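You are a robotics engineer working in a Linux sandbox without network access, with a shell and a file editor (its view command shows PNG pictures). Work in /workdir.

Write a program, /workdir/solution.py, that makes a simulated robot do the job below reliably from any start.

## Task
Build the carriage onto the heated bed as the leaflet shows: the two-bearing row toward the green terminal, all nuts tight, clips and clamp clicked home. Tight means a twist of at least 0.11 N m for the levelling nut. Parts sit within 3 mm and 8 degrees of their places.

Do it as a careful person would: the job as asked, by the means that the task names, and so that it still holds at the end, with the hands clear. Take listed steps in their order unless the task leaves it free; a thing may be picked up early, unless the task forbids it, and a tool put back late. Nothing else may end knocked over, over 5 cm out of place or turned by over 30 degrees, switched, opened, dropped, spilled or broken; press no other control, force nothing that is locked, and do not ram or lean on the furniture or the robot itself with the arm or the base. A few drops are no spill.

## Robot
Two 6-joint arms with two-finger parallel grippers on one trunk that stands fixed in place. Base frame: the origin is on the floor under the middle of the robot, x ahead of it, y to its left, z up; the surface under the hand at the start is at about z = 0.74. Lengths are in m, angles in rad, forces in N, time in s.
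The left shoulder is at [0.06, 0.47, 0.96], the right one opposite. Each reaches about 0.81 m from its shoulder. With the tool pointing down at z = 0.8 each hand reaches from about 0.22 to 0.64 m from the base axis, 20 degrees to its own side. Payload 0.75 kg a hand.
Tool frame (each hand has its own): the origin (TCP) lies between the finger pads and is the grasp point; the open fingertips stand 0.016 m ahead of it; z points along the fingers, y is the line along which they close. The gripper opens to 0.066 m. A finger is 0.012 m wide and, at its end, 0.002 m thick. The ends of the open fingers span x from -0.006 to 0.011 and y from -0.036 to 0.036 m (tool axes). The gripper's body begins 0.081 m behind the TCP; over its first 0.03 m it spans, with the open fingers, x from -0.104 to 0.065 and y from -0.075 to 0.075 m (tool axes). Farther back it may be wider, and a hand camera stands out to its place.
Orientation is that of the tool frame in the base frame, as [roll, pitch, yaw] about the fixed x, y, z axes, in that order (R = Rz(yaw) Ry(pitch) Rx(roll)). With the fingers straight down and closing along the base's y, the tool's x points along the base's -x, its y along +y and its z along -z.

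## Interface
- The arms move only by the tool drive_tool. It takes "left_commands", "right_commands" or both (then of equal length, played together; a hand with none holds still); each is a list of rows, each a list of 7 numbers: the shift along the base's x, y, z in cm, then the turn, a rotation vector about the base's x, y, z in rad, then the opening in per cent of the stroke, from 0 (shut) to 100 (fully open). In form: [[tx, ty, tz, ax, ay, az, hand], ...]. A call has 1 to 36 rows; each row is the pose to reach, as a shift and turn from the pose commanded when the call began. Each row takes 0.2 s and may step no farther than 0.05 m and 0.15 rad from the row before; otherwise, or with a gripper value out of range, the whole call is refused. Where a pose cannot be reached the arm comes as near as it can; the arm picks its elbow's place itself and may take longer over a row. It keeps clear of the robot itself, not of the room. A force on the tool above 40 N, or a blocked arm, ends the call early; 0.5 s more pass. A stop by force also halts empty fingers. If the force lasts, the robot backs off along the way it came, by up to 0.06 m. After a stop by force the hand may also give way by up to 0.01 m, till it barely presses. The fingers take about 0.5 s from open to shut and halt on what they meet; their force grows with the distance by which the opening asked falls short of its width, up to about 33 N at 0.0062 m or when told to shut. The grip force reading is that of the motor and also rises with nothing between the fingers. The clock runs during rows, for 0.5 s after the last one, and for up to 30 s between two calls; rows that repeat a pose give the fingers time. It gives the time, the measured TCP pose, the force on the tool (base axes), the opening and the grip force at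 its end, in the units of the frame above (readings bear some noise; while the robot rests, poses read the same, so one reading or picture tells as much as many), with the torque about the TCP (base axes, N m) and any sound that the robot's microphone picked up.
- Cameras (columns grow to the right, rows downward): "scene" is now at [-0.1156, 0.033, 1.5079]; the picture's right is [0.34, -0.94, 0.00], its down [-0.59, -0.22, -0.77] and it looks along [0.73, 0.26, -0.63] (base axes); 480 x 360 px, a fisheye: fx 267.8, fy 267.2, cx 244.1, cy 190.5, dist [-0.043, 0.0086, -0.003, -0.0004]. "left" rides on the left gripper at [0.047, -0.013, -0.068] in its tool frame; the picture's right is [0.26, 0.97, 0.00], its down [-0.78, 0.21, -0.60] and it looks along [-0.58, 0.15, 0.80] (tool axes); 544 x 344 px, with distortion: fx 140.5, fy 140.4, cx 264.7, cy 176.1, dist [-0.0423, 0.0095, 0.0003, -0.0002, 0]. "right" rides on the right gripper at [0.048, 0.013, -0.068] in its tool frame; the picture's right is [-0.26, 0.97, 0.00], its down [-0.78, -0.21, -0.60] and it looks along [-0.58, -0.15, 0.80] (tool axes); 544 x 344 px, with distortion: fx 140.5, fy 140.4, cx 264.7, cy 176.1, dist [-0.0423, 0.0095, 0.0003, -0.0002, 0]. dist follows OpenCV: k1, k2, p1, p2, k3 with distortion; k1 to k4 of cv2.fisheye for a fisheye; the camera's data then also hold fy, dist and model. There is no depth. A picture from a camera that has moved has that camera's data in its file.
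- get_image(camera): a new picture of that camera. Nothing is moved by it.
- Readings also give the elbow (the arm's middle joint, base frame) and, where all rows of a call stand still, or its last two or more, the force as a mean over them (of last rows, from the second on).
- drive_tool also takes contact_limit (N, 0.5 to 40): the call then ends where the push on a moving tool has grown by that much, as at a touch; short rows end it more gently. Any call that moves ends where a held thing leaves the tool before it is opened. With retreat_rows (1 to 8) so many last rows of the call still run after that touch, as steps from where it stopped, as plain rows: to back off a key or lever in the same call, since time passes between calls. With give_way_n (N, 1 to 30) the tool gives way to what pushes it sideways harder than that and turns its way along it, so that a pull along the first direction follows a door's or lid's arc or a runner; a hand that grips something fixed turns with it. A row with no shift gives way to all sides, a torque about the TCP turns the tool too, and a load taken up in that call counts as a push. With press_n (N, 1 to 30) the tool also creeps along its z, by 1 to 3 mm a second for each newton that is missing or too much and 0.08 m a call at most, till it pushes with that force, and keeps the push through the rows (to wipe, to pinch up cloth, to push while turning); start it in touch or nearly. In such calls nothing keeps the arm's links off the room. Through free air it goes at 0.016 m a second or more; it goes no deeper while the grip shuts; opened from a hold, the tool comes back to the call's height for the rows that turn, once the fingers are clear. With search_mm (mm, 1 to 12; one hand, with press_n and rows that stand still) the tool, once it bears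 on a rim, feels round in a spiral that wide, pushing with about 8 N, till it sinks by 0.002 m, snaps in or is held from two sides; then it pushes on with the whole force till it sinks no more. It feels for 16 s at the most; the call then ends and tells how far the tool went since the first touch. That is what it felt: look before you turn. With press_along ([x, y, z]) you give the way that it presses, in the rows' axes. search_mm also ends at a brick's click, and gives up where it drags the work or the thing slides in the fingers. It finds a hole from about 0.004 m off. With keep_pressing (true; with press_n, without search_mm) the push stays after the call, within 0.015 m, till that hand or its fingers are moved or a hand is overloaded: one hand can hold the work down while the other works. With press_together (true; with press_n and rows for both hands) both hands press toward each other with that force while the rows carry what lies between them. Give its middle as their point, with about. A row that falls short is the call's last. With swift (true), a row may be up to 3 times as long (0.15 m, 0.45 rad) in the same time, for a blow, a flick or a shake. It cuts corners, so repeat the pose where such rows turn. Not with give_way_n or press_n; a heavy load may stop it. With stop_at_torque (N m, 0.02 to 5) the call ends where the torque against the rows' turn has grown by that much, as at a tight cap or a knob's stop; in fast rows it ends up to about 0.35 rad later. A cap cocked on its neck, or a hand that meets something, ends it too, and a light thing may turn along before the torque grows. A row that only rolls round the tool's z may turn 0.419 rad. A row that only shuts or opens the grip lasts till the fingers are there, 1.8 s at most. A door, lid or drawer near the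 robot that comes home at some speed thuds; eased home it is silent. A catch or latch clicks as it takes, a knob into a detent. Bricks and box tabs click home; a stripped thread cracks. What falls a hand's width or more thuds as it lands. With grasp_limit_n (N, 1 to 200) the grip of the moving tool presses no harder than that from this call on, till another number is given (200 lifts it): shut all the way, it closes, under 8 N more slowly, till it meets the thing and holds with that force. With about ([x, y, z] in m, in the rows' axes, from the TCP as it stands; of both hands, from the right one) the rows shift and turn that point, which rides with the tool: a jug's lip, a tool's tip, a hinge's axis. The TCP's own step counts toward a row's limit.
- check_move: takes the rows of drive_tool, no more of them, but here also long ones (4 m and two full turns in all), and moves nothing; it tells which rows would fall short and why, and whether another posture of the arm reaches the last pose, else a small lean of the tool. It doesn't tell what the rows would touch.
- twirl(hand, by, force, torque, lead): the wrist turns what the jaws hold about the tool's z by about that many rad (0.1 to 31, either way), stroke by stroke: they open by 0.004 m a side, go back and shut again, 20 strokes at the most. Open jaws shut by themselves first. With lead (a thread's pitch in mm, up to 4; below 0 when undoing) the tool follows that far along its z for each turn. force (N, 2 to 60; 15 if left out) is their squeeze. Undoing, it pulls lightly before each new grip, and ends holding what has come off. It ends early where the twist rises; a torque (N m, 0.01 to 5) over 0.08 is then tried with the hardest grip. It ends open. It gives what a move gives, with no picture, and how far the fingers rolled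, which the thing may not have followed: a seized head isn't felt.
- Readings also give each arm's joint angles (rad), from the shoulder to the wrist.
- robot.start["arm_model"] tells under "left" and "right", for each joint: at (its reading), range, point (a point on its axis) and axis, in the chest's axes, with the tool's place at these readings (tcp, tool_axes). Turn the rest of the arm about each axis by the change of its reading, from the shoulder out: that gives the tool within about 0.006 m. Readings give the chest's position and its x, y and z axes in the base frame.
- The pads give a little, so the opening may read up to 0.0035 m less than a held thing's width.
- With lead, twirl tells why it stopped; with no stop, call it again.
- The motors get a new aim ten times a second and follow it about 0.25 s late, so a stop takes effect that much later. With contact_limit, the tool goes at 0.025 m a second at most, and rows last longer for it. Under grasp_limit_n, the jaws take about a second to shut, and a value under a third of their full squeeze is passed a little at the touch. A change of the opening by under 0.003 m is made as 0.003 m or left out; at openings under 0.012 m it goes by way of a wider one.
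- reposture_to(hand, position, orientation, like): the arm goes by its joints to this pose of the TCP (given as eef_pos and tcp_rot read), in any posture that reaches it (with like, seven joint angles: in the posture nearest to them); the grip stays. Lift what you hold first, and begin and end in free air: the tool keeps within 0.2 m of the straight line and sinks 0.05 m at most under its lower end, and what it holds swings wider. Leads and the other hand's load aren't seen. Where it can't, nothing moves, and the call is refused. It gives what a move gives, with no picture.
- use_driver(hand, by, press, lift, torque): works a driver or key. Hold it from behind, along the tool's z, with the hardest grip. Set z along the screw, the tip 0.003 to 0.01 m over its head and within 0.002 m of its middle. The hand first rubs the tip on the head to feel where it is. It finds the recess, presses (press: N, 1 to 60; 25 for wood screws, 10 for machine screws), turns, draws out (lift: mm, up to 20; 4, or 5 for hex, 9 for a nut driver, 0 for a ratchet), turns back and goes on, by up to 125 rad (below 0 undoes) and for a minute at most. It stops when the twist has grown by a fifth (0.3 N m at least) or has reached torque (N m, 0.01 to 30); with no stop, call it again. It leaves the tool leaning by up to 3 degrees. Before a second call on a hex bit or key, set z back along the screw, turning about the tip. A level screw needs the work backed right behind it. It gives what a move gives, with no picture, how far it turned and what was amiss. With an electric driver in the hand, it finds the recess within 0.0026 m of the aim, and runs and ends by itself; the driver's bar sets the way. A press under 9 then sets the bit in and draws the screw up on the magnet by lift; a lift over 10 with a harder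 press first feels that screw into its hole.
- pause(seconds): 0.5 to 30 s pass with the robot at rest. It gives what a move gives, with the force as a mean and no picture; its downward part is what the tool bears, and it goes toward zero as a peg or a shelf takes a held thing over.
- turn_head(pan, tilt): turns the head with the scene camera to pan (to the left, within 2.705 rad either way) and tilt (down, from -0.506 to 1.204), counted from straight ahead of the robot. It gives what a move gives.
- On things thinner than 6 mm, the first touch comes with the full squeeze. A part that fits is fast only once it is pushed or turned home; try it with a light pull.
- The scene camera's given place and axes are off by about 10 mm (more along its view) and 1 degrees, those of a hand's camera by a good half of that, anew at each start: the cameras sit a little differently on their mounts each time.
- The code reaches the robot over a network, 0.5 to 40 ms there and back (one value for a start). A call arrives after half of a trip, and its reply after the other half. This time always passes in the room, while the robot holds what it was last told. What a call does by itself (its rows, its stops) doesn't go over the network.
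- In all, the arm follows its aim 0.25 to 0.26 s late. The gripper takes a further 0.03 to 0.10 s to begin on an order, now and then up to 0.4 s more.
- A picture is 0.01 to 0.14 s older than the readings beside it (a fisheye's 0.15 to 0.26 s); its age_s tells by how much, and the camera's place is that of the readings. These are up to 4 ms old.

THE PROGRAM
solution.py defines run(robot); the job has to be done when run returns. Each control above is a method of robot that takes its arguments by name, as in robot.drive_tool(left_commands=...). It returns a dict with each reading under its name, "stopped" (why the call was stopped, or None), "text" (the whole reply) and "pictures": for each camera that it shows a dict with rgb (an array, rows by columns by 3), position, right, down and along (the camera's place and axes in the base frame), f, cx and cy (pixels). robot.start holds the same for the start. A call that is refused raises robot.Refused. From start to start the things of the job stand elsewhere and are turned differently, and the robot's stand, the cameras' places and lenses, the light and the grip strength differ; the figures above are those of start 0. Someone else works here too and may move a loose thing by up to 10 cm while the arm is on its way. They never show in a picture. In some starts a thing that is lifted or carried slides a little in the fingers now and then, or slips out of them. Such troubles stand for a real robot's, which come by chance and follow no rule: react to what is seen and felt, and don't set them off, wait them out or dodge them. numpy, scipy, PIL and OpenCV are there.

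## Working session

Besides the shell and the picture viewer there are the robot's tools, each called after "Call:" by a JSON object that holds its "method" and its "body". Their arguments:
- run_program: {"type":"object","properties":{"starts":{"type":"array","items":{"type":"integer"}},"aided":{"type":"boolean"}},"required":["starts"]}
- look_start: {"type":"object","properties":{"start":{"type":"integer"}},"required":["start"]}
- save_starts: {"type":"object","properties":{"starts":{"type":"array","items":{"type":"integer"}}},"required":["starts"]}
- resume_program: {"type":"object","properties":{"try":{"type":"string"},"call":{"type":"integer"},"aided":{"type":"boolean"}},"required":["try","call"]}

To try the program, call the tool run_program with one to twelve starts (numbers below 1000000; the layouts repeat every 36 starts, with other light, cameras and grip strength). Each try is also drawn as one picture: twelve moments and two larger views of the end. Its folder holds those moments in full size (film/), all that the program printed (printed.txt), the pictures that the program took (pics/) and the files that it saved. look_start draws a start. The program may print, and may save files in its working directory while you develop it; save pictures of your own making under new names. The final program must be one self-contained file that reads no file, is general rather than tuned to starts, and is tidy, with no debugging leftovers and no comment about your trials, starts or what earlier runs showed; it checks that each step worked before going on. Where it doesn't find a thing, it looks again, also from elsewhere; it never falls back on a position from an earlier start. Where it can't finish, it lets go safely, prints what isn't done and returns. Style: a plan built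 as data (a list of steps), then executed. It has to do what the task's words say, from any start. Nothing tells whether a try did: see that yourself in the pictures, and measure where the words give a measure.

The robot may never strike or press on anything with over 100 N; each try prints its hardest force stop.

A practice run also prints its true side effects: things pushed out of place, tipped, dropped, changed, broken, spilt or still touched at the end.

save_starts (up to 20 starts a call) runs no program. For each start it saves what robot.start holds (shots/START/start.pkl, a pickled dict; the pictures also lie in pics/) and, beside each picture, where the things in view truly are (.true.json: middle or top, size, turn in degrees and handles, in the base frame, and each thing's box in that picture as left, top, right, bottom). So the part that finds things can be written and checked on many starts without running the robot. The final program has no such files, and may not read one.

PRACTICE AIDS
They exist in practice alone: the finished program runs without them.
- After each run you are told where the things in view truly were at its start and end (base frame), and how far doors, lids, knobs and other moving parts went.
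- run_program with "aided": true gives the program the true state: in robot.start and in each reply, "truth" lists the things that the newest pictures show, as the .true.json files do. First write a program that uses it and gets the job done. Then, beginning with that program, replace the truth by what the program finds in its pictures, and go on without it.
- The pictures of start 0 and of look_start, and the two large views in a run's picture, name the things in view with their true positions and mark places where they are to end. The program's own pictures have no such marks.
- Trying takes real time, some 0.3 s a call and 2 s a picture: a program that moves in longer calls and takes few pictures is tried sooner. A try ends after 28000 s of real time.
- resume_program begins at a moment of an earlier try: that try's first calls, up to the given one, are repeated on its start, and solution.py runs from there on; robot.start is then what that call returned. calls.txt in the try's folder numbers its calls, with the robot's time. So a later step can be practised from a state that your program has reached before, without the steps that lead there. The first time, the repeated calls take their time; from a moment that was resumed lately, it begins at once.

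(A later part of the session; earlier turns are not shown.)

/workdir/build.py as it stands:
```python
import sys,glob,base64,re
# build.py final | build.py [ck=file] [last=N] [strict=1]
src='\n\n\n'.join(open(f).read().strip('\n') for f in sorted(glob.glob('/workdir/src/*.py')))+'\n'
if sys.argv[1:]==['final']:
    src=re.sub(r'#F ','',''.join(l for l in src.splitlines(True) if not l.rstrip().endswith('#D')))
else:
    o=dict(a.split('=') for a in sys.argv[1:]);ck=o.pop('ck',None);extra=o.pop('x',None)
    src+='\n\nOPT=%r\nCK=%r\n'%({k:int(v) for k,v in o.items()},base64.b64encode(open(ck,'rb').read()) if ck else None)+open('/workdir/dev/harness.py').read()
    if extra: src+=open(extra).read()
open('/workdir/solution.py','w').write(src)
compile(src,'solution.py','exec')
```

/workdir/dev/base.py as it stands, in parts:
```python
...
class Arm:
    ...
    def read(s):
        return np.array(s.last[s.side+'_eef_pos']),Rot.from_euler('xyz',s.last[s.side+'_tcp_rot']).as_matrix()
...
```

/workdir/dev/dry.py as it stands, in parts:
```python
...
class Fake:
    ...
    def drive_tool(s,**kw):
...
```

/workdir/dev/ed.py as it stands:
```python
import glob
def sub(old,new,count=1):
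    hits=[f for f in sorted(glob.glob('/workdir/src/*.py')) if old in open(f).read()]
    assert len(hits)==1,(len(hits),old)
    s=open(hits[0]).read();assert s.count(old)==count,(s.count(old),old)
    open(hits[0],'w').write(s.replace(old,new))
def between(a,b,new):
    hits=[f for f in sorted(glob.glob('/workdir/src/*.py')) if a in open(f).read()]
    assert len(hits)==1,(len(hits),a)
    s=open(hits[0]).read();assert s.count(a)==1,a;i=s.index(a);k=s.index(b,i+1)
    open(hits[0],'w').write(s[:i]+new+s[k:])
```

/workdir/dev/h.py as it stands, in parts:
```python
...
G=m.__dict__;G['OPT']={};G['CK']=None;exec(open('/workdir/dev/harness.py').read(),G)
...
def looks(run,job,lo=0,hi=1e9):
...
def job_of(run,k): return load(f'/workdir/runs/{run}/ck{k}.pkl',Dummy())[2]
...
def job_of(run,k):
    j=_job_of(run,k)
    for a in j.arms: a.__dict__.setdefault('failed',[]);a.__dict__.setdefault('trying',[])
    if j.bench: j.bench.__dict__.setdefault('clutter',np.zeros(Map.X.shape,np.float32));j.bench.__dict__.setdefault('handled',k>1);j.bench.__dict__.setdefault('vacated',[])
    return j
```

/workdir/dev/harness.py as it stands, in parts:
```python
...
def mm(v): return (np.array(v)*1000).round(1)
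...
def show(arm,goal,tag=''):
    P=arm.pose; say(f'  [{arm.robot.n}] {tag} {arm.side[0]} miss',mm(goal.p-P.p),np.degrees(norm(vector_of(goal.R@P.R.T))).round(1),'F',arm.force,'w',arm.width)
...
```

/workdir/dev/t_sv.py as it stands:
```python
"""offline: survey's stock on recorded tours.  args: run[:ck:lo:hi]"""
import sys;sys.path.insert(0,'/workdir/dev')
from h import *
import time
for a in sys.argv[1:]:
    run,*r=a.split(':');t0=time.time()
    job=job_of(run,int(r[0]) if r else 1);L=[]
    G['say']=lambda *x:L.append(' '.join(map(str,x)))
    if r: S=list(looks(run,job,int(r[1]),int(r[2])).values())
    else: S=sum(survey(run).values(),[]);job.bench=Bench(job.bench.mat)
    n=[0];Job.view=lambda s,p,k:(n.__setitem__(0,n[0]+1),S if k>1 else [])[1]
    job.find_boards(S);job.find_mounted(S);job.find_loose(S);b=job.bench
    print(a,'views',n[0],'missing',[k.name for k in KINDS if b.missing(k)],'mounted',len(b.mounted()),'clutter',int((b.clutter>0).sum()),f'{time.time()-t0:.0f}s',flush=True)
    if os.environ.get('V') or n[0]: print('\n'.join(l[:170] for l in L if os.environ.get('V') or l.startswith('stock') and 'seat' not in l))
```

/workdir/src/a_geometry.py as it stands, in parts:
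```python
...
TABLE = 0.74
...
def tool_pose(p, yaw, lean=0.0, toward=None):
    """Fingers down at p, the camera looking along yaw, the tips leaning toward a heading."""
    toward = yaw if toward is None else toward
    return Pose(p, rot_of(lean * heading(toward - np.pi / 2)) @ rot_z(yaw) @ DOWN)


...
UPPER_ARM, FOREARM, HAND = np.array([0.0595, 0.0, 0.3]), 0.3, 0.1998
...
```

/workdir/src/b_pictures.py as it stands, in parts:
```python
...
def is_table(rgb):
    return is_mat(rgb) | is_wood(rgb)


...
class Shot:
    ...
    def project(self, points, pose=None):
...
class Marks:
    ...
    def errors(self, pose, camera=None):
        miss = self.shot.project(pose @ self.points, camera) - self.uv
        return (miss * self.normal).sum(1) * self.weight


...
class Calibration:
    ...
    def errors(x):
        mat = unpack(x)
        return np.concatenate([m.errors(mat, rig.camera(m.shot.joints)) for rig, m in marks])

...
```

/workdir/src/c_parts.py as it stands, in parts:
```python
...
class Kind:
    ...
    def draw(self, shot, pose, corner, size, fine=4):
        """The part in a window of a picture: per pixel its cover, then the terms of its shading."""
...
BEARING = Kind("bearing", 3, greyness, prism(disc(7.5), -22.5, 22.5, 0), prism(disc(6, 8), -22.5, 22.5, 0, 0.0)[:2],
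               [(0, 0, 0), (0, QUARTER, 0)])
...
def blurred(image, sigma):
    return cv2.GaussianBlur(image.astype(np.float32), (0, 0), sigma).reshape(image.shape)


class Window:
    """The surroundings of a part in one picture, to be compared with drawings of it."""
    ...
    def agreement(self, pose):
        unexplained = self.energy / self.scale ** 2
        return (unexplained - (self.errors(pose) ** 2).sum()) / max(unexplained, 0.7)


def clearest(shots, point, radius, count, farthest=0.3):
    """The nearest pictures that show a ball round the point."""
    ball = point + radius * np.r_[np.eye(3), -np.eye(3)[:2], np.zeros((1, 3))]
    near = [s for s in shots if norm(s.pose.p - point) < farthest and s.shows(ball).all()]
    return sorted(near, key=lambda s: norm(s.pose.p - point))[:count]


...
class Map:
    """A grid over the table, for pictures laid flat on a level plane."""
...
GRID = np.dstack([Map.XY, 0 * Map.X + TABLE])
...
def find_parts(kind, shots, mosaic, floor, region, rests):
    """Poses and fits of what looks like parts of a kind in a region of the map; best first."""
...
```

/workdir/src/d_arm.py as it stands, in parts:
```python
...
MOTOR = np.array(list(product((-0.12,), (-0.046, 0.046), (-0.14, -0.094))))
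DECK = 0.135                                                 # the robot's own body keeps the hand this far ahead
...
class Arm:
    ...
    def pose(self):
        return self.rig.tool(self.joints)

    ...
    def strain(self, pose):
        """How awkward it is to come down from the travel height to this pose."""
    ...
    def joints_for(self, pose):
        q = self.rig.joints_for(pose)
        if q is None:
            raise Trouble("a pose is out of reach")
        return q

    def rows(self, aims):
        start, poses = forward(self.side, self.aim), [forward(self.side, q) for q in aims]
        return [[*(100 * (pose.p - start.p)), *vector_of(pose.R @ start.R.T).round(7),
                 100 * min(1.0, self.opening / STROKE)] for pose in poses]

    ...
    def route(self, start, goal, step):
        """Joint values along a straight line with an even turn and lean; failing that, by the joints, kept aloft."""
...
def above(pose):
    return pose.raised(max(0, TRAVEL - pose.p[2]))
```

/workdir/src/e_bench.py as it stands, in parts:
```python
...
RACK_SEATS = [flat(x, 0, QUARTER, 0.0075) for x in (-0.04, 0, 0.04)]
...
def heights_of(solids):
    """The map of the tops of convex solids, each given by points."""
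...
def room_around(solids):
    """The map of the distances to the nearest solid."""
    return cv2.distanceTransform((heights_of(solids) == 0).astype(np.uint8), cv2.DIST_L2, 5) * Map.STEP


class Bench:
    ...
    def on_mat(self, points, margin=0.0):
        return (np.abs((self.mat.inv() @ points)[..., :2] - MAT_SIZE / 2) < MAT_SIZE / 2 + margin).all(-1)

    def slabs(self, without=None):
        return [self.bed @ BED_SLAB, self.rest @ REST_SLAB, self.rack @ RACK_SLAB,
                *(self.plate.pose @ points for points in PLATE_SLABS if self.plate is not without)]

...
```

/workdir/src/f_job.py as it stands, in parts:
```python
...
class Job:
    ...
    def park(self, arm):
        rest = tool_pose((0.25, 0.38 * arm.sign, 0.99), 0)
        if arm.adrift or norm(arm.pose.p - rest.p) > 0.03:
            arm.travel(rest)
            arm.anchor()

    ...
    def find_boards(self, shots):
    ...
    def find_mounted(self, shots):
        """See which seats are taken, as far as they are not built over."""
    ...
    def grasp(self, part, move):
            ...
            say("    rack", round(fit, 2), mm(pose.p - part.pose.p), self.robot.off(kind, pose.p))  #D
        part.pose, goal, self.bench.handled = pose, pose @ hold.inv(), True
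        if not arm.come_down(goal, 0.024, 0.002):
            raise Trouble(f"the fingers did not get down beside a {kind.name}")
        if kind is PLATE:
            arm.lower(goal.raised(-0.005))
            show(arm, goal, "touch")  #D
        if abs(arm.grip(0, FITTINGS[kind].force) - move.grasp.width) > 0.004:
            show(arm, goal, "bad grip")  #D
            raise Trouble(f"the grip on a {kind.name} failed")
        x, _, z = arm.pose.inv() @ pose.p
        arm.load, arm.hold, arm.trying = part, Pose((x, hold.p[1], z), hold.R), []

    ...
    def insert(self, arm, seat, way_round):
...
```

```bash
cd /workdir && grep -l "stock bearing" runs/*/say.txt | while read f; do echo $f $(ls $(dirname $f) | grep -c looks.pkl); grep -m2 "stock bearing" $f | cut -c1-260; done; df -h /workdir | tail -1
```

```text
runs/032_start0/say.txt 1
stock bearing 3 [(0.9, 409.9, -193.0, 'T[-6 -3  0]t90'), (0.89, 484.7, -162.1, 'T[-7 -3  0]t90'), (0.88, 446.7, -177.7, 'T[-6 -3  0]t90')]
runs/032_start1/say.txt 1
stock bearing 3 [(0.9, 332.8, -90.5, 'T[0 4 0]t90'), (0.89, 412.3, -85.2, 'T[0 4 0]t90'), (0.85, 372.1, -87.9, 'T[1 5 0]t90')]
runs/032_start10/say.txt 1
stock bearing 3 [(0.91, 377.2, -231.5, 'T[4 2 0]t90'), (0.89, 459.3, -228.1, 'T[2 1 0]t90'), (0.86, 417.4, -230.0, 'T[4 2 0]t90')]
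runs/032_start11/say.txt 1
stock bearing 3 [(0.94, 340.6, -197.4, 'T[-10  -3   0]t90'), (0.91, 380.3, -193.9, 'T[-9 -2  0]t90'), (0.89, 420.5, -190.2, 'T[-9 -3  0]t90')]
runs/032_start13/say.txt 1
stock bearing 3 [(0.89, 511.6, -130.7, 'T[3 4 0]t90'), (0.88, 429.3, -122.8, 'T[6 3 0]t90'), (0.78, 469.1, -127.1, 'T[6 4 0]t90')]
runs/032_start7/say.txt 1
stock bearing 3 [(0.91, 462.7, -228.7, 'T[3 0 0]t90'), (0.91, 380.7, -219.7, 'T[ 5 -1  0]t90'), (0.86, 420.4, -224.2, 'T[ 6 -1  0]t90')]
runs/033_start0/say.txt 1
stock bearing 3 [(0.91, 409.1, -193.2, 'T[-5 -3  0]t90'), (0.89, 446.5, -177.9, 'T[-6 -3  0]t90'), (0.88, 484.0, -162.4, 'T[-6 -3  0]t90')]
stock bearing 3 [(0.91, 409.2, -193.4, 'T[-5 -3  0]t90'), (0.89, 446.5, -178.0, 'T[-5 -3  0]t90'), (0.87, 483.9, -162.3, 'T[-6 -3  0]t90')]
runs/033_start10/say.txt 1
stock bearing 3 [(0.92, 376.9, -230.7, 'T[4 1 0]t90'), (0.9, 459.1, -227.3, 'T[2 0 0]t90'), (0.83, 417.4, -229.3, 'T[4 1 0]t90')]
stock bearing 3 [(0.91, 376.8, -230.4, 'T[4 0 0]t90'), (0.87, 458.8, -227.3, 'T[2 0 0]t90'), (0.85, 417.1, -229.0, 'T[4 1 0]t90')]
runs/033_start13/say.txt 1
stock bearing 3 [(0.88, 511.2, -130.9, 'T[4 4 0]t90'), (0.88, 429.0, -122.4, 'T[6 2 0]t90'), (0.87, 470.0, -126.7, 'T[5 4 0]t90')]
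stock bearing 3 [(0.88, 511.3, -130.8, 'T[4 4 0]t90'), (0.86, 469.8, -126.8, 'T[5 4 0]t90'), (0.86, 429.0, -122.6, 'T[6 3 0]t90')]
runs/033_start2/say.txt 1
stock bearing 3 [(0.93, 498.3, -236.8, 'T[-3  1  0]t90'), (0.93, 424.2, -203.2, 'T[-2  0  0]t90'), (0.86, 460.6, -219.7, 'T[-2  1  0]t90')]
stock bearing 3 [(0.94, 424.6, -203.5, 'T[-3  0  0]t90'), (0.93, 498.5, -236.8, 'T[-3  1  0]t90'), (0.89, 461.0, -219.8, 'T[-2  1  0]t90')]
runs/033_start3/say.txt 1
stock bearing 3 [(0.93, 356.0, -170.6, 'T[-1  3  0]t90'), (0.87, 396.4, -172.0, 'T[-1  3  0]t90'), (0.87, 436.2, -172.9, 'T[-1  3  0]t90')]
stock bearing 3 [(0.88, 356.3, -170.9, 'T[-1  3  0]t90'), (0.88, 396.7, -171.9, 'T[-2  3  0]t90'), (0.88, 436.1, -173.0, 'T[-1  3  0]t90')]
runs/033_start4/say.txt 1
stock bearing 3 [(0.93, 340.0, -132.1, 'T[ 2 -1  0]t90'), (0.92, 373.4, -109.1, 'T[ 2 -1  0]t90'), (0.88, 406.7, -86.0, 'T[ 1 -2  0]t90')]
stock bearing 3 [(0.94, 340.1, -131.8, 'T[ 2 -1  0]t90'), (0.9, 373.5, -109.1, 'T[ 2 -1  0]t90'), (0.9, 406.8, -86.3, 'T[ 1 -2  0]t90')]
runs/033_start5/say.txt 1
stock bearing 3 [(0.95, 312.0, -206.3, 'T[-5 -4  0]t90'), (0.91, 352.1, -199.4, 'T[-6 -4  0]t90'), (0.9, 390.8, -192.4, 'T[-5 -4  0]t90')]
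stock bearing 3 [(0.93, 312.0, -206.1, 'T[-5 -4  0]t90'), (0.91, 391.3, -192.4, 'T[-5 -4  0]t90'), (0.9, 351.7, -199.2, 'T[-6 -4  0]t90')]
runs/033_start7/say.txt 1
stock bearing 3 [(0.92, 462.7, -228.4, 'T[ 3 -1  0]t90'), (0.91, 380.5, -219.8, 'T[ 5 -1  0]t90'), (0.87, 419.9, -224.1, 'T[ 6 -1  0]t90')]
stock bearing 3 [(0.91, 381.1, -219.4, 'T[ 5 -2  0]t90'), (0.91, 462.5, -228.0, 'T[ 3 -1  0]t90'), (0.88, 420.4, -223.9, 'T[ 6 -1  0]t90')]
runs/039_start0/say.txt 1
stock bearing 3 [(0.91, 409.5, -193.1, 'T[-6 -3  0]t90'), (0.88, 484.2, -162.3, 'T[-6 -3  0]t90'), (0.87, 446.7, -177.8, 'T[-6 -3  0]t90')]
runs/039_start1/say.txt 1
stock bearing 3 [(0.89, 412.3, -84.5, 'T[0 3 0]t90'), (0.87, 331.9, -89.9, 'T[1 4 0]t90'), (0.85, 372.2, -87.2, 'T[1 4 0]t90')]
stock bearing 3 [(0.89, 332.3, -89.7, 'T[1 4 0]t90'), (0.87, 372.6, -87.0, 'T[0 4 0]t90'), (0.83, 413.7, -84.5, 'T[-2  3  0]t90')]
runs/039_start10/say.txt 1
stock bearing 3 [(0.92, 377.1, -231.8, 'T[4 2 0]t90'), (0.89, 459.1, -228.0, 'T[2 1 0]t90'), (0.86, 417.4, -230.1, 'T[4 2 0]t90')]
runs/039_start13/say.txt 1
stock bearing 3 [(0.9, 511.4, -130.3, 'T[4 3 0]t90'), (0.87, 429.6, -122.2, 'T[5 2 0]t90'), (0.77, 468.9, -127.2, 'T[6 4 0]t90')]
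stock bearing 3 [(0.89, 512.0, -130.7, 'T[3 4 0]t90'), (0.88, 470.1, -126.2, 'T[5 3 0]t90'), (0.86, 429.6, -122.1, 'T[5 2 0]t90')]
runs/039_start2/say.txt 1
stock bearing 3 [(0.93, 498.6, -236.6, 'T[-4  1  0]t90'), (0.93, 424.6, -203.3, 'T[-3  0  0]t90'), (0.86, 461.1, -219.7, 'T[-2  1  0]t90')]
runs/039_start3/say.txt 1
stock bearing 3 [(0.94, 356.1, -170.2, 'T[-1  2  0]t90'), (0.87, 436.4, -172.5, 'T[-1  3  0]t90'), (0.86, 396.3, -171.6, 'T[-1  3  0]t90')]
stock bearing 3 [(0.9, 356.8, -170.4, 'T[-2  2  0]t90'), (0.88, 396.4, -171.4, 'T[-1  2  0]t90'), (0.86, 436.4, -172.6, 'T[-1  3  0]t90')]
runs/039_start30/say.txt 1
stock bearing 3 [(0.92, 386.3, -171.2, 'T[-2  5  0]t90'), (0.9, 421.2, -189.6, 'T[-1  6  0]t90'), (0.84, 457.5, -209.7, 'T[-3  7  0]t90')]
stock bearing 3 [(0.91, 386.3, -171.3, 'T[-2  5  0]t90'), (0.87, 421.5, -190.5, 'T[-2  7  0]t90'), (0.85, 457.7, -210.1, 'T[-3  7  0]t90')]
runs/039_start5/say.txt 1
stock bearing 3 [(0.94, 312.2, -206.5, 'T[-5 -3  0]t90'), (0.91, 352.1, -199.8, 'T[-6 -3  0]t90'), (0.89, 391.3, -192.6, 'T[-5 -3  0]t90')]
stock bearing 3 [(0.93, 312.4, -206.5, 'T[-5 -3  0]t90'), (0.91, 352.2, -199.4, 'T[-6 -4  0]t90'), (0.9, 391.4, -192.6, 'T[-5 -3  0]t90')]
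runs/039_start6/say.txt 1
stock bearing 3 [(0.91, 435.4, -316.7, 'T[ 2 -1  0]t90'), (0.88, 396.0, -318.0, 'T[ 1 -1  0]t90'), (0.86, 477.4, -315.1, 'T[ 0 -1  0]t90')]
stock bearing 0 [(0.11, 475.0, -316.2, 'T[-74 151  25]t90'), (-0.71, 389.9, -314.3, 'T[ 11 149  25]t90'), (-0.99, 432.1, -315.9, 'T[-31 151  25]t90')]
runs/039_start7/say.txt 1
stock bearing 3 [(0.91, 380.2, -219.7, 'T[ 6 -1  0]t90'), (0.91, 462.2, -228.4, 'T[ 4 -1  0]t90'), (0.85, 420.1, -224.1, 'T[ 6 -1  0]t90')]
stock bearing 3 [(0.9, 462.0, -228.5, 'T[ 4 -1  0]t90'), (0.9, 380.4, -219.7, 'T[ 6 -1  0]t90'), (0.87, 419.8, -224.7, 'T[6 0 0]t90')]
runs/044_start1/say.txt 1
stock bearing 3 [(0.89, 332.7, -89.3, 'T[0 3 0]t90'), (0.89, 412.7, -84.1, 'T[-1  3  0]t90'), (0.85, 372.6, -86.7, 'T[0 4 0]t90')]
stock bearing 3 [(0.88, 372.7, -86.3, 'T[0 3 0]t90'), (0.87, 331.9, -89.2, 'T[1 3 0]t90'), (0.83, 413.9, -83.9, 'T[-2  3  0]t90')]
runs/044_start13/say.txt 1
stock bearing 3 [(0.9, 512.0, -130.1, 'T[3 3 0]t90'), (0.88, 430.0, -122.0, 'T[5 2 0]t90'), (0.79, 469.9, -126.9, 'T[5 4 0]t90')]
stock bearing 3 [(0.88, 512.3, -130.6, 'T[3 4 0]t90'), (0.85, 429.8, -122.0, 'T[5 2 0]t90'), (0.85, 470.8, -126.2, 'T[4 3 0]t90')]
runs/044_start2/say.txt 1
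stock bearing 3 [(0.94, 424.1, -202.8, 'T[-2  0  0]t90'), (0.94, 498.9, -236.4, 'T[-4  0  0]t90'), (0.86, 461.0, -219.4, 'T[-2  0  0]t90')]
stock bearing 3 [(0.93, 424.5, -203.0, 'T[-2  0  0]t90'), (0.92, 498.5, -236.3, 'T[-3  0  0]t90'), (0.87, 461.1, -219.3, 'T[-2  0  0]t90')]
runs/044_start3/say.txt 1
stock bearing 3 [(0.94, 356.2, -170.5, 'T[-1  3  0]t90'), (0.87, 396.4, -171.6, 'T[-1  3  0]t90'), (0.86, 436.2, -172.6, 'T[-1  3  0]t90')]
stock bearing 3 [(0.89, 356.3, -170.5, 'T[-1  3  0]t90'), (0.88, 396.3, -171.5, 'T[-1  3  0]t90'), (0.88, 435.8, -172.8, 'T[-1  3  0]t90')]
runs/044_start5/say.txt 1
stock bearing 3 [(0.94, 312.2, -206.4, 'T[-5 -4  0]t90'), (0.91, 352.5, -199.5, 'T[-6 -4  0]t90'), (0.9, 391.5, -192.4, 'T[-5 -4  0]t90')]
runs/044_start7/say.txt 1
stock bearing 3 [(0.89, 380.4, -219.9, 'T[ 6 -1  0]t90'), (0.86, 420.8, -224.5, 'T[5 0 0]t90'), (0.84, 460.9, -228.3, 'T[ 5 -1  0]t90')]
stock bearing 3 [(0.92, 462.3, -228.8, 'T[4 0 0]t90'), (0.9, 380.7, -219.7, 'T[ 5 -1  0]t90'), (0.88, 420.1, -224.2, 'T[ 6 -1  0]t90')]
runs/044_start8/say.txt 1
stock bearing 3 [(0.91, 272.1, -225.3, 'T[-4 -3  0]t90'), (0.91, 346.7, -193.2, 'T[-5 -4  0]t90'), (0.88, 310.2, -208.9, 'T[-5 -3  0]t90')]
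stock bearing 3 [(0.92, 270.3, -226.3, 'T[-3 -3  0]t90'), (0.88, 308.8, -209.9, 'T[-5 -3  0]t90'), (-0.32, 345.6, -196.3, 'T[-42 -17   0]t90')]
runs/044_start9/say.txt 1
stock bearing 3 [(0.92, 383.3, -88.4, 'T[-1  1  0]t90'), (0.85, 422.7, -97.6, 'T[-2  3  0]t90'), (0.84, 460.8, -106.3, 'T[-1  2  0]t90')]
stock bearing 3 [(0.9, 383.3, -88.6, 'T[-1  2  0]t90'), (0.85, 422.5, -97.8, 'T[-1  3  0]t90'), (0.84, 461.1, -106.8, 'T[-1  3  0]t90')]
runs/045_start22/say.txt 1
stock bearing 1 [(0.98, 282.2, 324.1, 'T[ 119 -336   29]t90'), (0.94, 678.8, 339.3, 'T[-278 -351   29]t90'), (0.92, 562.4, 314.9, 'T[-161 -327   29]t90'), (0.89, 476.2, 315.2, 'T[ -75 -327   29]t90'), (0.86, 324.1, 315.6, 'T[  77 -328   29]t90'), (0.85, 418.1,
stock bearing 1 [(0.98, 281.9, 325.3, 'T[  63 -301   29]t90'), (0.96, 673.8, 339.3, 'T[-273 -351   29]t90'), (0.95, 723.3, -255.5, 'T[-322  244   29]t90'), (0.92, 580.4, 315.2, 'T[-179 -327   29]t90'), (0.87, 326.8, 315.6, 'T[  18 -292   29]t90'), (0.83, 499.2
runs/050_start73/say.txt 1
stock bearing 1 [(0.99, 344.9, -116.3, 'T[67 35  4]t90'), (0.99, 342.3, -62.6, 'T[ 70 -18   4]t90'), (0.99, 308.7, -94.4, 'T[103  13   4]t90'), (0.98, 500.0, -87.6, 'T[-1  6 -1]t90'), (0.98, 542.4, 310.6, 'T[-142 -157   29]t90'), (0.98, 384.1, -59.2, 'T[ 28 -2
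stock bearing 1 [(0.99, 345.1, -116.4, 'T[67 35  4]t90'), (0.99, 341.1, -63.0, 'T[ 71 -18   4]t90'), (0.99, 308.7, -93.6, 'T[103  13   4]t90'), (0.99, 500.1, -87.5, 'T[-1  5 -1]t90'), (0.98, 541.9, 309.4, 'T[-142 -155   29]t90'), (0.98, 384.1, -59.4, 'T[ 28 -2
/dev/vda        252G   20G   62G  25% /
```

```bash
cd /workdir && cat > dev/t_bs.py <<'EOF'
import sys;sys.path.insert(0,'/workdir/dev')
from h import *
run,ck,lo,hi=sys.argv[1].split(':')
job=job_of(run,int(ck));S=list(looks(run,job,int(lo),int(hi)).values())
G['say']=lambda *x:None
job.find_boards(S);job.find_mounted(S);b=job.bench
floor=np.maximum(heights_of(b.slabs()),TABLE)
mosaic,seen=Map.mosaic(S,floor+0.01)
plain=(blurred(is_table(mosaic)&seen,12)>0.65)&(room_around(b.slabs())>0.004)
found=find_parts(BEARING,S,mosaic,floor,plain&b.on_mat(GRID,0.05),BEARING.rests)
ims=[]
for p,f in found+[(b.rack@s,9) for s in RACK_SEATS]:
    out=[]
    for s in clearest(S,p.p,0.015,4):
        w=Window(BEARING,s,p,0.7,0.003)
        d=BEARING.draw(s,p,w.corner,w.size)[...,0]>0.9
        out.append(round(float((~is_table(w.image))[d].mean()),2))
    print(round(f,2),mm(p.p),round(abs(p.R[2,0])),out)
    s=clearest(S,p.p,0.015,1)
    if s:
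        s=s[0];u=s.project(p.p).astype(int);im=s.raw.copy()
        cv2.polylines(im,[cv2.convexHull(np.round(s.project(p@BEARING.corners)).astype(np.int32))],True,(255,0,0),1)
        im=np.pad(im,((40,40),(40,40),(0,0)))[u[1]:u[1]+80,u[0]:u[0]+80];ims.append(cv2.resize(im,None,fx=3,fy=3))
while len(ims)%5: ims.append(0*ims[0])
cv2.imwrite('/tmp/m.png',np.vstack([np.hstack(ims[i:i+5]) for i in range(0,len(ims),5)])[...,::-1])
EOF
python3 dev/t_bs.py 050_start73:16:897:971
```

```text
0.99 [ 344.9 -116.3  747.5] 0 [0.08, 0.02, 0.2, 0.07]
0.99 [342.3 -62.6 747.5] 0 [0.15, 0.02, 0.05, 0.18]
0.99 [308.7 -94.4 747.5] 0 [0.01, 0.06, 0.04, 0.01]
0.98 [500.  -87.6 747.5] 0 [0.75, 0.84, 0.83, 0.75]
0.98 [542.4 310.6 747.5] 0 [0.12, 0.16, 0.61, 0.52]
0.98 [435.8 -85.4 747.5] 0 [0.02, 0.05, 0.11, 0.0]
0.95 [397.3 210.4 747.5] 0 [0.51, 0.52, 0.42, 0.41]
0.93 [397.5 -56.8 747.5] 0 [0.03, 0.01, 0.08, 0.04]
0.92 [ 396.7 -113.2  747.5] 0 [0.12, 0.1, 0.18, 0.09]
0.88 [357.9 216.7 747.5] 0 [0.19, 0.19, 0.13, 0.28]
0.88 [696.8 -25.9 747.5] 0 [0.05, 0.06]
9 [331.7 -90.2 752. ] 0 [0.86, 0.85, 0.85, 0.86]
9 [371.7 -87.7 752. ] 0 [0.91, 0.85, 0.85, 0.87]
9 [411.6 -85.2 752. ] 0 [0.98, 0.99, 0.94, 1.0]
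```

View /tmp/m.png

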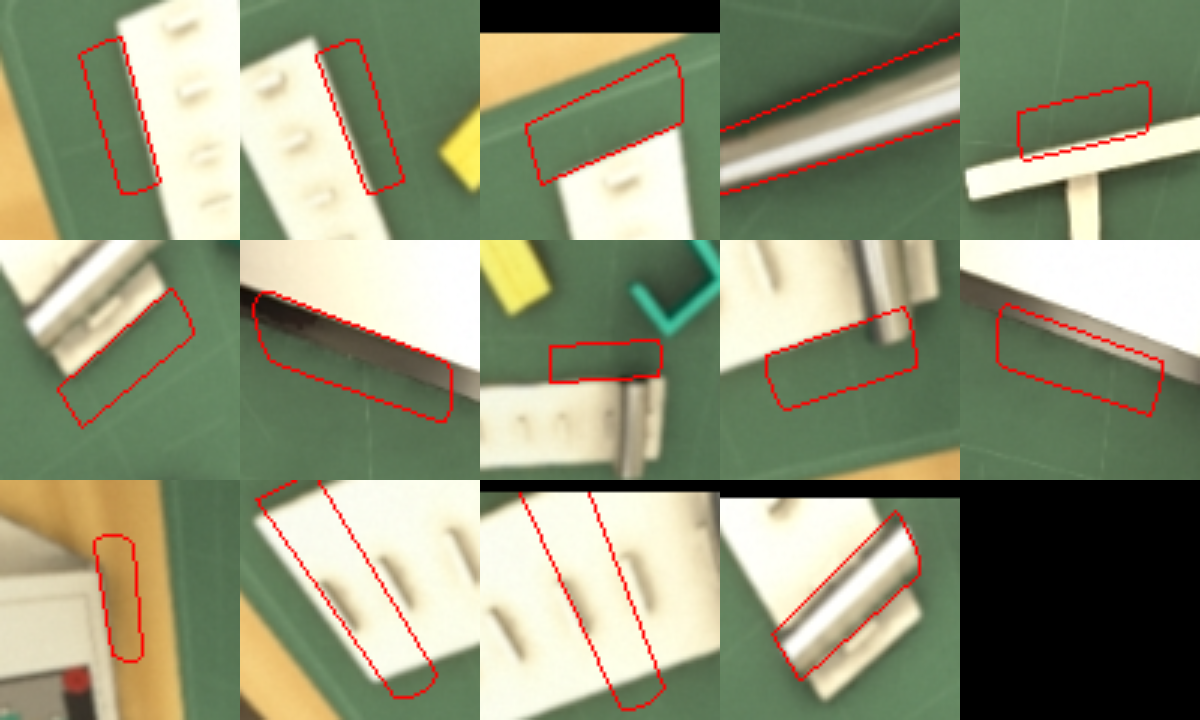

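```bash
cd /workdir && cat > /tmp/e.py <<'EOF'
import sys;sys.path.insert(0,'/workdir/dev')
from ed import *
sub('''        unexplained = self.energy / self.scale ** 2
        return (unexplained - (self.errors(pose) ** 2).sum()) / max(unexplained, 0.7)
''','''        """The share of the picture that the drawing explains; a bearing takes any shade but the table's."""
        unexplained = self.energy / self.scale ** 2
        share = (unexplained - (self.errors(pose) ** 2).sum()) / max(unexplained, 0.7)
        if self.kind is BEARING:
            cover = self.kind.draw(self.shot, pose, self.corner, self.size)[..., 0] * self.used[..., 0]
            share *= min(1, cover[~is_table(self.image)].sum() / (0.65 * cover.sum() + 1e-9))
        return share
''')
sub('''            show(arm, goal, "bad grip")  #D
''','''            show(arm, goal, "bad grip")  #D
            self.bench.vacated.append(part.pose.p)
''')
EOF
python3 /tmp/e.py && python3 build.py && python3 dev/t_bs.py 050_start73:16:897:971; V=1 python3 dev/t_sv.py 050_start73:16:897:971; sed -n 285,356p runs/050_start73/say.txt | grep -v stock | cut -c1-200
```

```text
0.98 [500.  -87.6 747.5] 0 [0.75, 0.84, 0.83, 0.75]
0.86 [395.7 208.6 747.5] 0 [0.63, 0.64, 0.56, 0.55]
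0.82 [542.8 309.  747.5] 0 [0.11, 0.16, 0.61, 0.52]
0.39 [338.2 -65.1 747.5] 0 [0.3, 0.16, 0.19, 0.31]
0.34 [355.  217.3 762.5] 1 [0.09, 0.46, 0.05, 0.6]
0.22 [405.6 -58.1 762.5] 1 [0.67, 0.55, 0.25, 0.11]
0.19 [ 398.3 -113.2  747.5] 0 [0.13, 0.1, 0.16, 0.1]
0.16 [434.6 -83.3 747.5] 0 [0.08, 0.11, 0.15, 0.05]
0.15 [ 344.9 -116.3  747.5] 0 [0.08, 0.02, 0.2, 0.07]
0.09 [696.7 -30.9 747.5] 0 [0.06, 0.0, 0.06]
0.07 [308.6 -92.9 747.5] 0 [0.01, 0.06, 0.05, 0.01]
9 [331.7 -90.2 752. ] 0 [0.86, 0.85, 0.85, 0.86]
9 [371.7 -87.7 752. ] 0 [0.91, 0.85, 0.85, 0.87]
9 [411.6 -85.2 752. ] 0 [0.98, 0.99, 0.94, 1.0]
050_start73:16:897:971 views 1 missing [] mounted 10 clutter 8100 23s
board rack [0.89] 0.89 [371.7 -87.7 744.5] 
board plate [0.71] 0.71 [368.7 121.8 765. ] 
stock seat nut 0 0.97 [-0.   0.  -3.9]
stock seat nut 1 0.98 [-0.2 -0.  -4.5]
stock seat nut 2 0.99 [-0.2 -0.  -4.8]
stock seat nut 3 0.99 [ 0.1 -0.3 -5. ]
stock seat bearing 0 0.76 [-0.2  0.  -1.4]
stock rack -0.39
stock rack -1.4
stock rack 0.91
stock clip 3 [(0.98, 424.0, -26.2, ''), (0.98, 308.8, 292.4, ''), (0.94, 648.6, -123.7, ''), (0.64, 670.6, -132.7, ''), (0.61, 647.5, -105.3, '')]
stock close clip 0.98 [308.8 292.4 747. ] 
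stock clamp 1 [(0.98, 359.5, -20.7, ''), (0.98, 359.7, -20.6, '')]
stock bearing 1 [(0.98, 500.0, -87.6, ''), (0.87, 787.2, 377.9, ''), (0.82, 542.8, 309.0, '')]
board rack [0.69] 0.69 [372.4 -87.4 744.5] 
board plate [0.76] 0.76 [368.6 121.9 765. ] T[-1  4  5]
[679] take bearing left [332.5 -89.8 752. ] 1.05 leans -0.39 -0.2
  [683] hover 0.93 [ 0.5 -0.6  0. ] T[0 4 0]t90
    rack 0.67 [-0.  -0.7  0. ] T[1 5 0]t90
  [684] down l miss [-0.4 -0.5 -9.5] 0.3 F [-1.9  5.8  2.6] w 0.0598
TROUBLE [684] lay in bearing 1: the fingers did not get down beside a bearing
board rack [0.66] 0.66 [372.3 -87.4 744.5] 
board plate [0.81] 0.81 [368.7 121.8 765. ] T[-1  4  5]
[759] take bearing left [332.4 -89.9 752. ] 1.45 leans -0.39 -0.2
  [763] hover 0.94 [ 0.5 -0.4  0. ] T[0 4 0]t90
    rack 0.67 [-0.  -0.5  0. ] T[1 4 0]t90
  [764] down l miss [  0.1   0.8 -11.3] 0.2 F [-1.   0.8  2.1] w 0.0598
TROUBLE [764] lay in bearing 1: the fingers did not get down beside a bearing
board rack [0.69] 0.69 [372.4 -87.4 744.5] 
board plate [0.74] 0.74 [368.5 121.8 765. ] T[-1  4  5]
[841] take bearing right [332.4 -89.9 752. ] 1.44 leans 0.0 0.2
  [844] hover 0.94 [-0.6  0.2  0. ] T[1 4 0]t90
    rack 0.56 [0.9 0.4 0. ] T[0 3 0]t90
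  [845] down r miss [0.6 0.9 0.5] 0.2 F [ 0.2 -1.4  2.6] w 0.0601
  [850] set down r miss [-3.  -1.8 -4.1] 0.9 F [2.  1.5 1.5] w 0.044
[854] take bearing left [493.  -78.2 747.5] 0.38 leans 0.59 -0.2
  [857] hover 0.98 [ 0.6 -1.5  0. ] T[0 5 0]t90
  [858] down l miss [-0.5  0.6 -1.9] 0.5 F [-10.   12.1   3.5] w 0.0598
  [859] down l miss [-0.9 -0.8 -1.1] 0.4 F [-9.2 12.   4.4] w 0.0598
  [863] base plate 0 [10 13] 0.8 [ 0.5 -0.1  0. ] -0.18 T[-1  4  5]
  [866] tap [0. 0.] h 1.3 xy [-0.8 -0.5] F 3.8 G[-1  0  1] t90 y177
  [869] seated bearing 0.9 [ 0.1 -0.5  0. ] G[0 0 1] t90 y177
== 16 lay in bearing 2 call 869 t 1430 real 2103
[871] take bearing right [372.4 -87.4 752. ] 1.66 leans 0.0 0.2
  [874] hover 0.89 [-0.8 -0.2  0. ] T[0 4 0]t90
    rack 0.67 [-0.5 -0.2  0. ] T[0 4 0]t90
  [875] down r miss [ 0.8  1.3 -0.2] 0.3 F [0.7 0.7 2.3] w 0.0601
  [880] set down r miss [1.4 0.8 0.1] 0.4 F [-6.2 -4.7  2.4] w 0.044
[884] take bearing left [488.6 -80.8 747.5] 0.36 leans 0.59 -0.2
  [887] hover 0.89 [ 0.4 -1.3  0. ] T[2 2 1]t90
  [888] down l miss [ 0.3 -0.2 -0. ] 0.3 F [-11.   11.8   3.9] w 0.0601
   ! 890 stopped in row 6 (left hand): the held thing left the tool; the commanded pose is now the measured one None True
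TROUBLE [890] lay in bearing 2: stopped in row 6 (left hand): the held thing left the tool; the commanded pose is now the measured one
  [897] set down l miss [-1.2  0.9 -3.5] 0.3 F [-9.3 10.8  5.4] w 0.0
board rack [0.89] 0.89 [371.7 -87.7 744.5] 
board plate [0.71] 0.71 [368.7 121.8 765. ] T[-1  4  5]
```

```bash
cd /workdir && ls runs/050_start73 | head -30; grep -n "^68[2-5]\b\|^ *68[2-5]\b\|^ *76[3-5]\b" runs/050_start73/calls.txt | cut -c1-700; sed -n 1,200p dev/harness.py | grep -n "def show" -A8; grep -n "class Rec" -A50 dev/harness.py | head -90
```

```text
calls.txt
ck0.pkl
ck1.pkl
ck10.pkl
ck11.pkl
ck12.pkl
ck13.pkl
ck14.pkl
ck15.pkl
ck16.pkl
ck2.pkl
ck3.pkl
ck4.pkl
ck5.pkl
ck6.pkl
ck7.pkl
ck8.pkl
ck9.pkl
film
film.png
looks.pkl
pics
printed.txt
say.txt
solution.py
survey.pkl
682:682 1116.4 s drive_tool
683:683 1116.5 s get_image
684:684 1118.2 s drive_tool
685:685 1119.8 s drive_tool
763:763 1251.3 s get_image
764:764 1253.1 s drive_tool
765:765 1254.7 s drive_tool
8:def show(arm,goal,tag=''):
9-    P=arm.pose; say(f'  [{arm.robot.n}] {tag} {arm.side[0]} miss',mm(goal.p-P.p),np.degrees(norm(vector_of(goal.R@P.R.T))).round(1),'F',arm.force,'w',arm.width)
10-def _make(name): return object.__new__(globals()[name])
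11-def _tuple(name,v): return globals()[name](*v)
12-SINGLE=['SPACER','NUT','BEARING','CLIP','CLAMP','BED','PLATE','RACK']
13-CLASSES=['Pose','Arm','Job','Bench','Part','Calibration','Shot']
14-def freeze(o):
15-    class P(pickle.Pickler):
16-        def persistent_id(s,x):
34:class Rec:
35-    def __init__(s, robot):
36-        REC.append(s)
37-        s.r=robot; s.start=robot.start; s.Refused=robot.Refused; s.log=[]; s.n=0; s.truth=robot.start.get('truth') or []; s.t0=time.time()
38-        s.first=0; s.last=OPT.get('last',99); s.strict=OPT.get('strict',0); s.job=None; s.clock=0
39-    def __getattr__(s, name):
40-        if name.startswith('__'): raise AttributeError(name)
41-        def call(**kw):
42-            r=getattr(s.r,name)(**kw); s.n+=1
43-            if r.get('truth'): s.truth=r['truth']
44-            s.clock=r.get('clock',s.clock)
45-            if name=='get_image' and s.job and s.job.bench and kw['camera']!='scene':
46-                arm=[a for a in s.job.arms if a.side==kw['camera']][0]
47-                s.log.append((s.n,kw['camera'],arm.joints,arm.width,r['pictures'][kw['camera']],r.get('truth')))
48-            return r
49-        return call
50-    def restored(s):
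51-        if not CK: return None
52-        s.n,s.first,job=thaw(base64.b64decode(CK),s)
53-        for a in job.arms: a.take(s.start); a.__dict__.setdefault('adrift',False); a.__dict__.setdefault('failed',[]); a.__dict__.setdefault('trying',[])
54-        for p in job.bench.parts: p.__dict__.setdefault('turned',0.0);p.__dict__.setdefault('stiff',False)
55-        job.bench.__dict__.setdefault('clutter',np.zeros(Map.X.shape,np.float32))
56-        return job
57-    def checkpoint(s,job,number,title):
58-        if number<=s.__dict__.get('top',-1): return
59-        s.top=number; s.job=job; open(f'ck{number}.pkl','wb').write(freeze((s.n,number,job))); say(f'== {number} {title} call {s.n} t {s.clock:.0f} real {time.time()-s.t0:.0f}'); s.flush()
60-    def keep(s,name,o): open(name+'.pkl','wb').write(freeze(o))
61-    def flush(s):
62-        with open('looks.pkl','ab') as f:
63-            for l in s.log: pickle.dump(l,f)
64-        s.log=[]
65-    def save(s):
66-        s.flush(); say(f'END call {s.n} t {s.clock:.0f} real {time.time()-s.t0:.0f}')
67-    def near(s,name,p):
68-        t=[t for t in s.truth if t['name'].endswith(NAMES[name])]
69-        return min(t,key=lambda t:norm(np.array(t['centre'])-p)) if t else None
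70-    def off(s,kind,p):
71-        t=s.near(kind.name,p)
72-        return '' if not t else 'T'+str(((np.array(t['centre'])-p)*1000).round().astype(int))+(f"t{t['tilt']}" if t['tilt'] else '')
73-    def askew(s,kind,pose):
74-        t=s.near(kind.name,pose.p)
75-        return None if not t else round(float(np.degrees(wrap(np.arctan2(-pose.R[1,2],-pose.R[0,2])-np.radians(t['yaw']+90)))))
76-    def gap(s,kind,seat):
77-        b=s.near('bed',np.zeros(3))
78-        if not b: return ''
79-        f=FITTINGS[kind];S=flat(*b['centre'][:2],np.radians(b['yaw']),BED.top+(0.022 if f.base is PLATE else 0))@f.seats[seat]
80-        t=s.near(kind.name,S.p)
81-        return '' if not t else 'G'+str(((np.array(t['centre'])-S.p)*1000).round().astype(int))+f" t{t['tilt']} y{t['yaw']:.0f}"
82-
83-_run=run
84-def run(robot):
```

```bash
cd /workdir && cat > solution.py <<'EOF'
def run(robot):
    print(robot.start["text"][:1500])
    for dz in (-0.5, -1.0, -2.0):
        print("CHECK", dz, robot.check_move(left_commands=[[0, 0, dz, 0, 0, 0, 90]])["text"][:600])
    for i in range(2):
        r = robot.drive_tool(left_commands=[[0, 0, -0.4, 0, 0, 0, 90]] * 2)
        print(r["text"][:1200])
    r = robot.drive_tool(left_commands=[[0, 0, 3, 0, 0, 0, 90]] * 2)
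EOF
```

```text
(no output)
```

Call:
{"method": "resume_program", "body": {"try": "050_start73", "call": 684}}

```text
start 73: the program ran to its end; ended at 1121 s after 6 calls; force stops 0; side effects: none; picture: runs/051_start73/film.png
truly, at the start (base frame, m): heated bed middle [0.567, 0.109, 0.76], turned -89.0 degrees; carriage plate middle [0.586, 0.327, 0.762], turned -75.0 degrees; silicone spacer middle [0.389, 0.061, 0.749], turned 77.0 degrees; silicone spacer middle [0.416, 0.197, 0.749], turned -77.0 degrees; silicone spacer middle [0.388, 0.247, 0.749], turned -68.0 degrees; silicone spacer middle [0.377, 0.4, 0.749], turned 97.0 degrees; linear bearing middle [0.333, -0.086, 0.752], turned -176.0 degrees; linear bearing middle [0.373, -0.083, 0.752], turned -176.0 degrees; linear bearing middle [0.412, -0.081, 0.752], turned -176.0 degrees; levelling nut middle [0.474, -0.093, 0.748], turned 44.0 degrees; levelling nut middle [0.434, 0.13, 0.748], turned -63.0 degrees; levelling nut middle [0.619, -0.183, 0.748], turned 122.0 degrees; levelling nut middle [0.545, -0.124, 0.748], turned -117.0 degrees; bearing clip middle [0.308, 0.296, 0.747], turned 166.0 degrees; bearing clip middle [0.651, -0.119, 0.747], turned -5.0 degrees; bearing clip middle [0.424, -0.022, 0.747], turned -44.0 degrees
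truly, at the end (base frame, m): heated bed middle [0.368, 0.126, 0.76], turned -93.0 degrees; carriage plate middle [0.368, 0.126, 0.77], turned -93.0 degrees; silicone spacer middle [0.435, 0.053, 0.753], turned -61.0 degrees; silicone spacer middle [0.441, 0.193, 0.753], turned -37.0 degrees; silicone spacer middle [0.302, 0.199, 0.753], turned -94.0 degrees; silicone spacer middle [0.295, 0.059, 0.753], turned 51.0 degrees; linear bearing middle [0.333, -0.086, 0.752], turned -176.0 degrees; linear bearing middle [0.373, -0.083, 0.752], turned -176.0 degrees; linear bearing middle [0.412, -0.081, 0.752], turned -176.0 degrees; levelling nut middle [0.441, 0.192, 0.774], turned -91.0 degrees; levelling nut middle [0.435, 0.052, 0.774], turned 116.0 degrees; levelling nut middle [0.295, 0.059, 0.774], turned -84.0 degrees; bearing clip middle [0.308, 0.296, 0.747], turned 166.0 degrees; bearing clip middle [0.424, -0.022, 0.747], turned -44.0 degrees; belt clamp middle [0.359, -0.016, 0.746], turned -59.0 degrees; bearing cradle middle [0.373, -0.083, 0.745], turned -86.0 degrees
rad; no clear posture reaches the last pose from here; it does with the tool turned by [-0.332, 0.367, -0.157] rad about the base axes)
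CHECK -1.0 left hand would fall short: row 1 (row 1: the arm would meet the robot's body; short by 0.01 m and 0.0 rad; no clear posture reaches the last pose from here; it does with the tool turned by [-0.332, 0.367, -0.157] rad about the base axes)
CHECK -2.0 left hand would fall short: row 1 (row 1: the arm would meet the robot's body; short by 0.02 m and 0.0 rad; no clear posture reaches the last pose from here; it does with the tool turned by [-0.332, 0.367, -0.157] rad about the base axes)
clock: 1119.1
left_eef_pos: [0.3228, -0.0939, 0.7822]
left_tcp_rot: [-3.087, -0.483, -0.033]
left_ft_force: [-1.9, 6.3, 2.3]
left_ft_torque: [0.1, 0.08, -0.01]
left_width: 0.0598
left_grasp_force: 0.0
left_joint angles: [1.283, 1.201, 0.0, 0.552, -0.492, 1.316, -1.77]
left_elbow: [0.1459, 0.181, 1.0133]
left hand out of reach, approached as far as the arm can: row 1 (row 1: the arm would meet the robot's body; short by 0.004 m and 0.0 rad)
right_eef_pos: [0.2467, -0.3735, 0.9891]
right_tcp_rot: [3.085, -0.019, 3.114]
right_ft_force: [0.0, 0.7, 0.1]
right_ft_torque: [-0.01, -0.02, -0.03]
right_width: 0.066
right_grasp_force: 0.1
right_joint angles: [0.421, -0.475, 0.0, 2.265, 0.059, 1.346, 0.435]
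right_elbow: [-0.0169, -0.5039, 1.2539]
left joints allow a turn about the tool's z of: [0.0, 0.0]
chest position: [0.0, 0.0, 0.9602]
chest axes: [[1.0, 0.0, 0.0], [0.0, 1.0, 0.0], [0.0, 0.0, 1.0]]
head pan, tilt: [0.0, 0.901]
clock: 1119.8
left_eef_pos: [0.3229, -0.0938, 0.7821]
left_tcp_rot: [-3.087, -0.483, -0.033]
left_ft_force: [-2.3, 5.5, 2.5]
left_ft_torque: [0.1, 0.08, -0.06]
left_width: 0.0598
left_grasp_force: 0.0
left_joint angles: [1.281, 1.201, 0.0, 0.552, -0.492, 1.314, -1.77]
left_elbow: [0.1459, 0.181, 1.0133]
left hand out of reach, approached as far as the arm can: row 1 (row 1: the arm would meet the robot's body; short by 0.004 m and 0.0 rad)
right_eef_pos: [0.2467, -0.3735, 0.9891]
right_tcp_rot: [3.085, -0.019, 3.114]
right_ft_force: [-0.2, 0.1, -0.1]
right_ft_torque: [-0.01, 0.0, -0.01]
right_width: 0.066
right_grasp_force: 0.1
right_joint angles: [0.421, -0.475, 0.0, 2.265, 0.059, 1.346, 0.435]
right_elbow: [-0.0169, -0.5039, 1.2539]
left joints allow a turn about the tool's z of: [0.0, 0.0]
chest position: [0.0, 0.0, 0.9602]
chest axes: [[1.0, 0.0, 0.0], [0.0, 1.0, 0.0], [0.0, 0.0, 1.0]]
head pan, tilt: [0.0, 0.901]
```

```bash
cd /workdir && python3 build.py final && python3 - <<'EOF'
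s=open('/workdir/solution.py').read()
s=s[:s.index('def run(robot):')]+'''
def run(robot):
    import pickle
    rng = np.random.default_rng(1)
    job = Job(robot); out = []
    for arm in job.arms:
        job.park(arm)
    for arm in job.arms:
        n = 0
        while n < 700:
            p = np.array([rng.uniform(0.22, 0.46), rng.uniform(-0.35, 0.35), rng.uniform(0.755, 0.80)])
            pose = tool_pose(p, rng.uniform(-np.pi, np.pi), rng.uniform(-0.9, 0.9) * (rng.random() < 0.8))
            if arm.strain(pose) > 1.5:
                continue
            q = arm.rig.joints_for(pose)
            room = min((pose @ MOTOR)[:, 0].min(), (pose @ [0, 0, -HAND])[0] - 0.09) - DECK
            if room > 0.05 and q[1] < 1.1 and rng.random() < 0.97:
                continue
            path = arm.route(arm.pose, above(pose), 0.15)
            path = path[::max(1, len(path) // 6)] + [path[-1], q]
            try:
                text = robot.check_move(**{arm.side + "_commands": arm.rows(path)})["text"]
            except robot.Refused as e:
                text = "REFUSED " + str(e)
            out.append((arm.side, pose.p, pose.R, q, len(path), text)); n += 1
        pickle.dump(out, open("probe.pkl", "wb"))
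'''
open('/workdir/solution.py','w').write(s)
EOF
```

```text
(no output)
```

Call:
{"method": "run_program", "body": {"starts": [73], "aided": true}}

```text
start 73: the program ran to its end; ended at 53 s after 1404 calls; force stops 0; side effects: none; picture: runs/052_start73/film.png
truly, at the start (base frame, m): heated bed middle [0.567, 0.109, 0.76], turned -89.0 degrees; carriage plate middle [0.586, 0.327, 0.762], turned -75.0 degrees; silicone spacer middle [0.389, 0.061, 0.749], turned 77.0 degrees; silicone spacer middle [0.416, 0.197, 0.749], turned -77.0 degrees; silicone spacer middle [0.388, 0.247, 0.749], turned -68.0 degrees; silicone spacer middle [0.377, 0.4, 0.749], turned 97.0 degrees; linear bearing middle [0.333, -0.086, 0.752], turned -176.0 degrees; linear bearing middle [0.373, -0.083, 0.752], turned -176.0 degrees; linear bearing middle [0.412, -0.081, 0.752], turned -176.0 degrees; levelling nut middle [0.474, -0.093, 0.748], turned 44.0 degrees; levelling nut middle [0.434, 0.13, 0.748], turned -63.0 degrees; levelling nut middle [0.619, -0.183, 0.748], turned 122.0 degrees; levelling nut middle [0.545, -0.124, 0.748], turned -117.0 degrees; bearing clip middle [0.308, 0.296, 0.747], turned 166.0 degrees; bearing clip middle [0.651, -0.119, 0.747], turned -5.0 degrees; bearing clip middle [0.424, -0.022, 0.747], turned -44.0 degrees
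truly, at the end (base frame, m): heated bed middle [0.567, 0.109, 0.76], turned -89.0 degrees; carriage plate middle [0.586, 0.327, 0.762], turned -75.0 degrees; silicone spacer middle [0.389, 0.061, 0.749], turned 77.0 degrees; silicone spacer middle [0.416, 0.197, 0.749], turned -77.0 degrees; silicone spacer middle [0.388, 0.247, 0.749], turned -68.0 degrees; silicone spacer middle [0.377, 0.4, 0.749], turned 97.0 degrees; linear bearing middle [0.333, -0.086, 0.752], turned -176.0 degrees; linear bearing middle [0.373, -0.083, 0.752], turned -176.0 degrees; linear bearing middle [0.412, -0.081, 0.752], turned -176.0 degrees; levelling nut middle [0.474, -0.093, 0.748], turned 44.0 degrees; levelling nut middle [0.434, 0.13, 0.748], turned -63.0 degrees; levelling nut middle [0.619, -0.183, 0.748], turned 122.0 degrees; levelling nut middle [0.545, -0.124, 0.748], turned -117.0 degrees; bearing clip middle [0.308, 0.296, 0.747], turned 166.0 degrees; bearing clip middle [0.424, -0.022, 0.747], turned -44.0 degrees; belt clamp middle [0.33, 0.014, 0.746], turned -118.0 degrees
```

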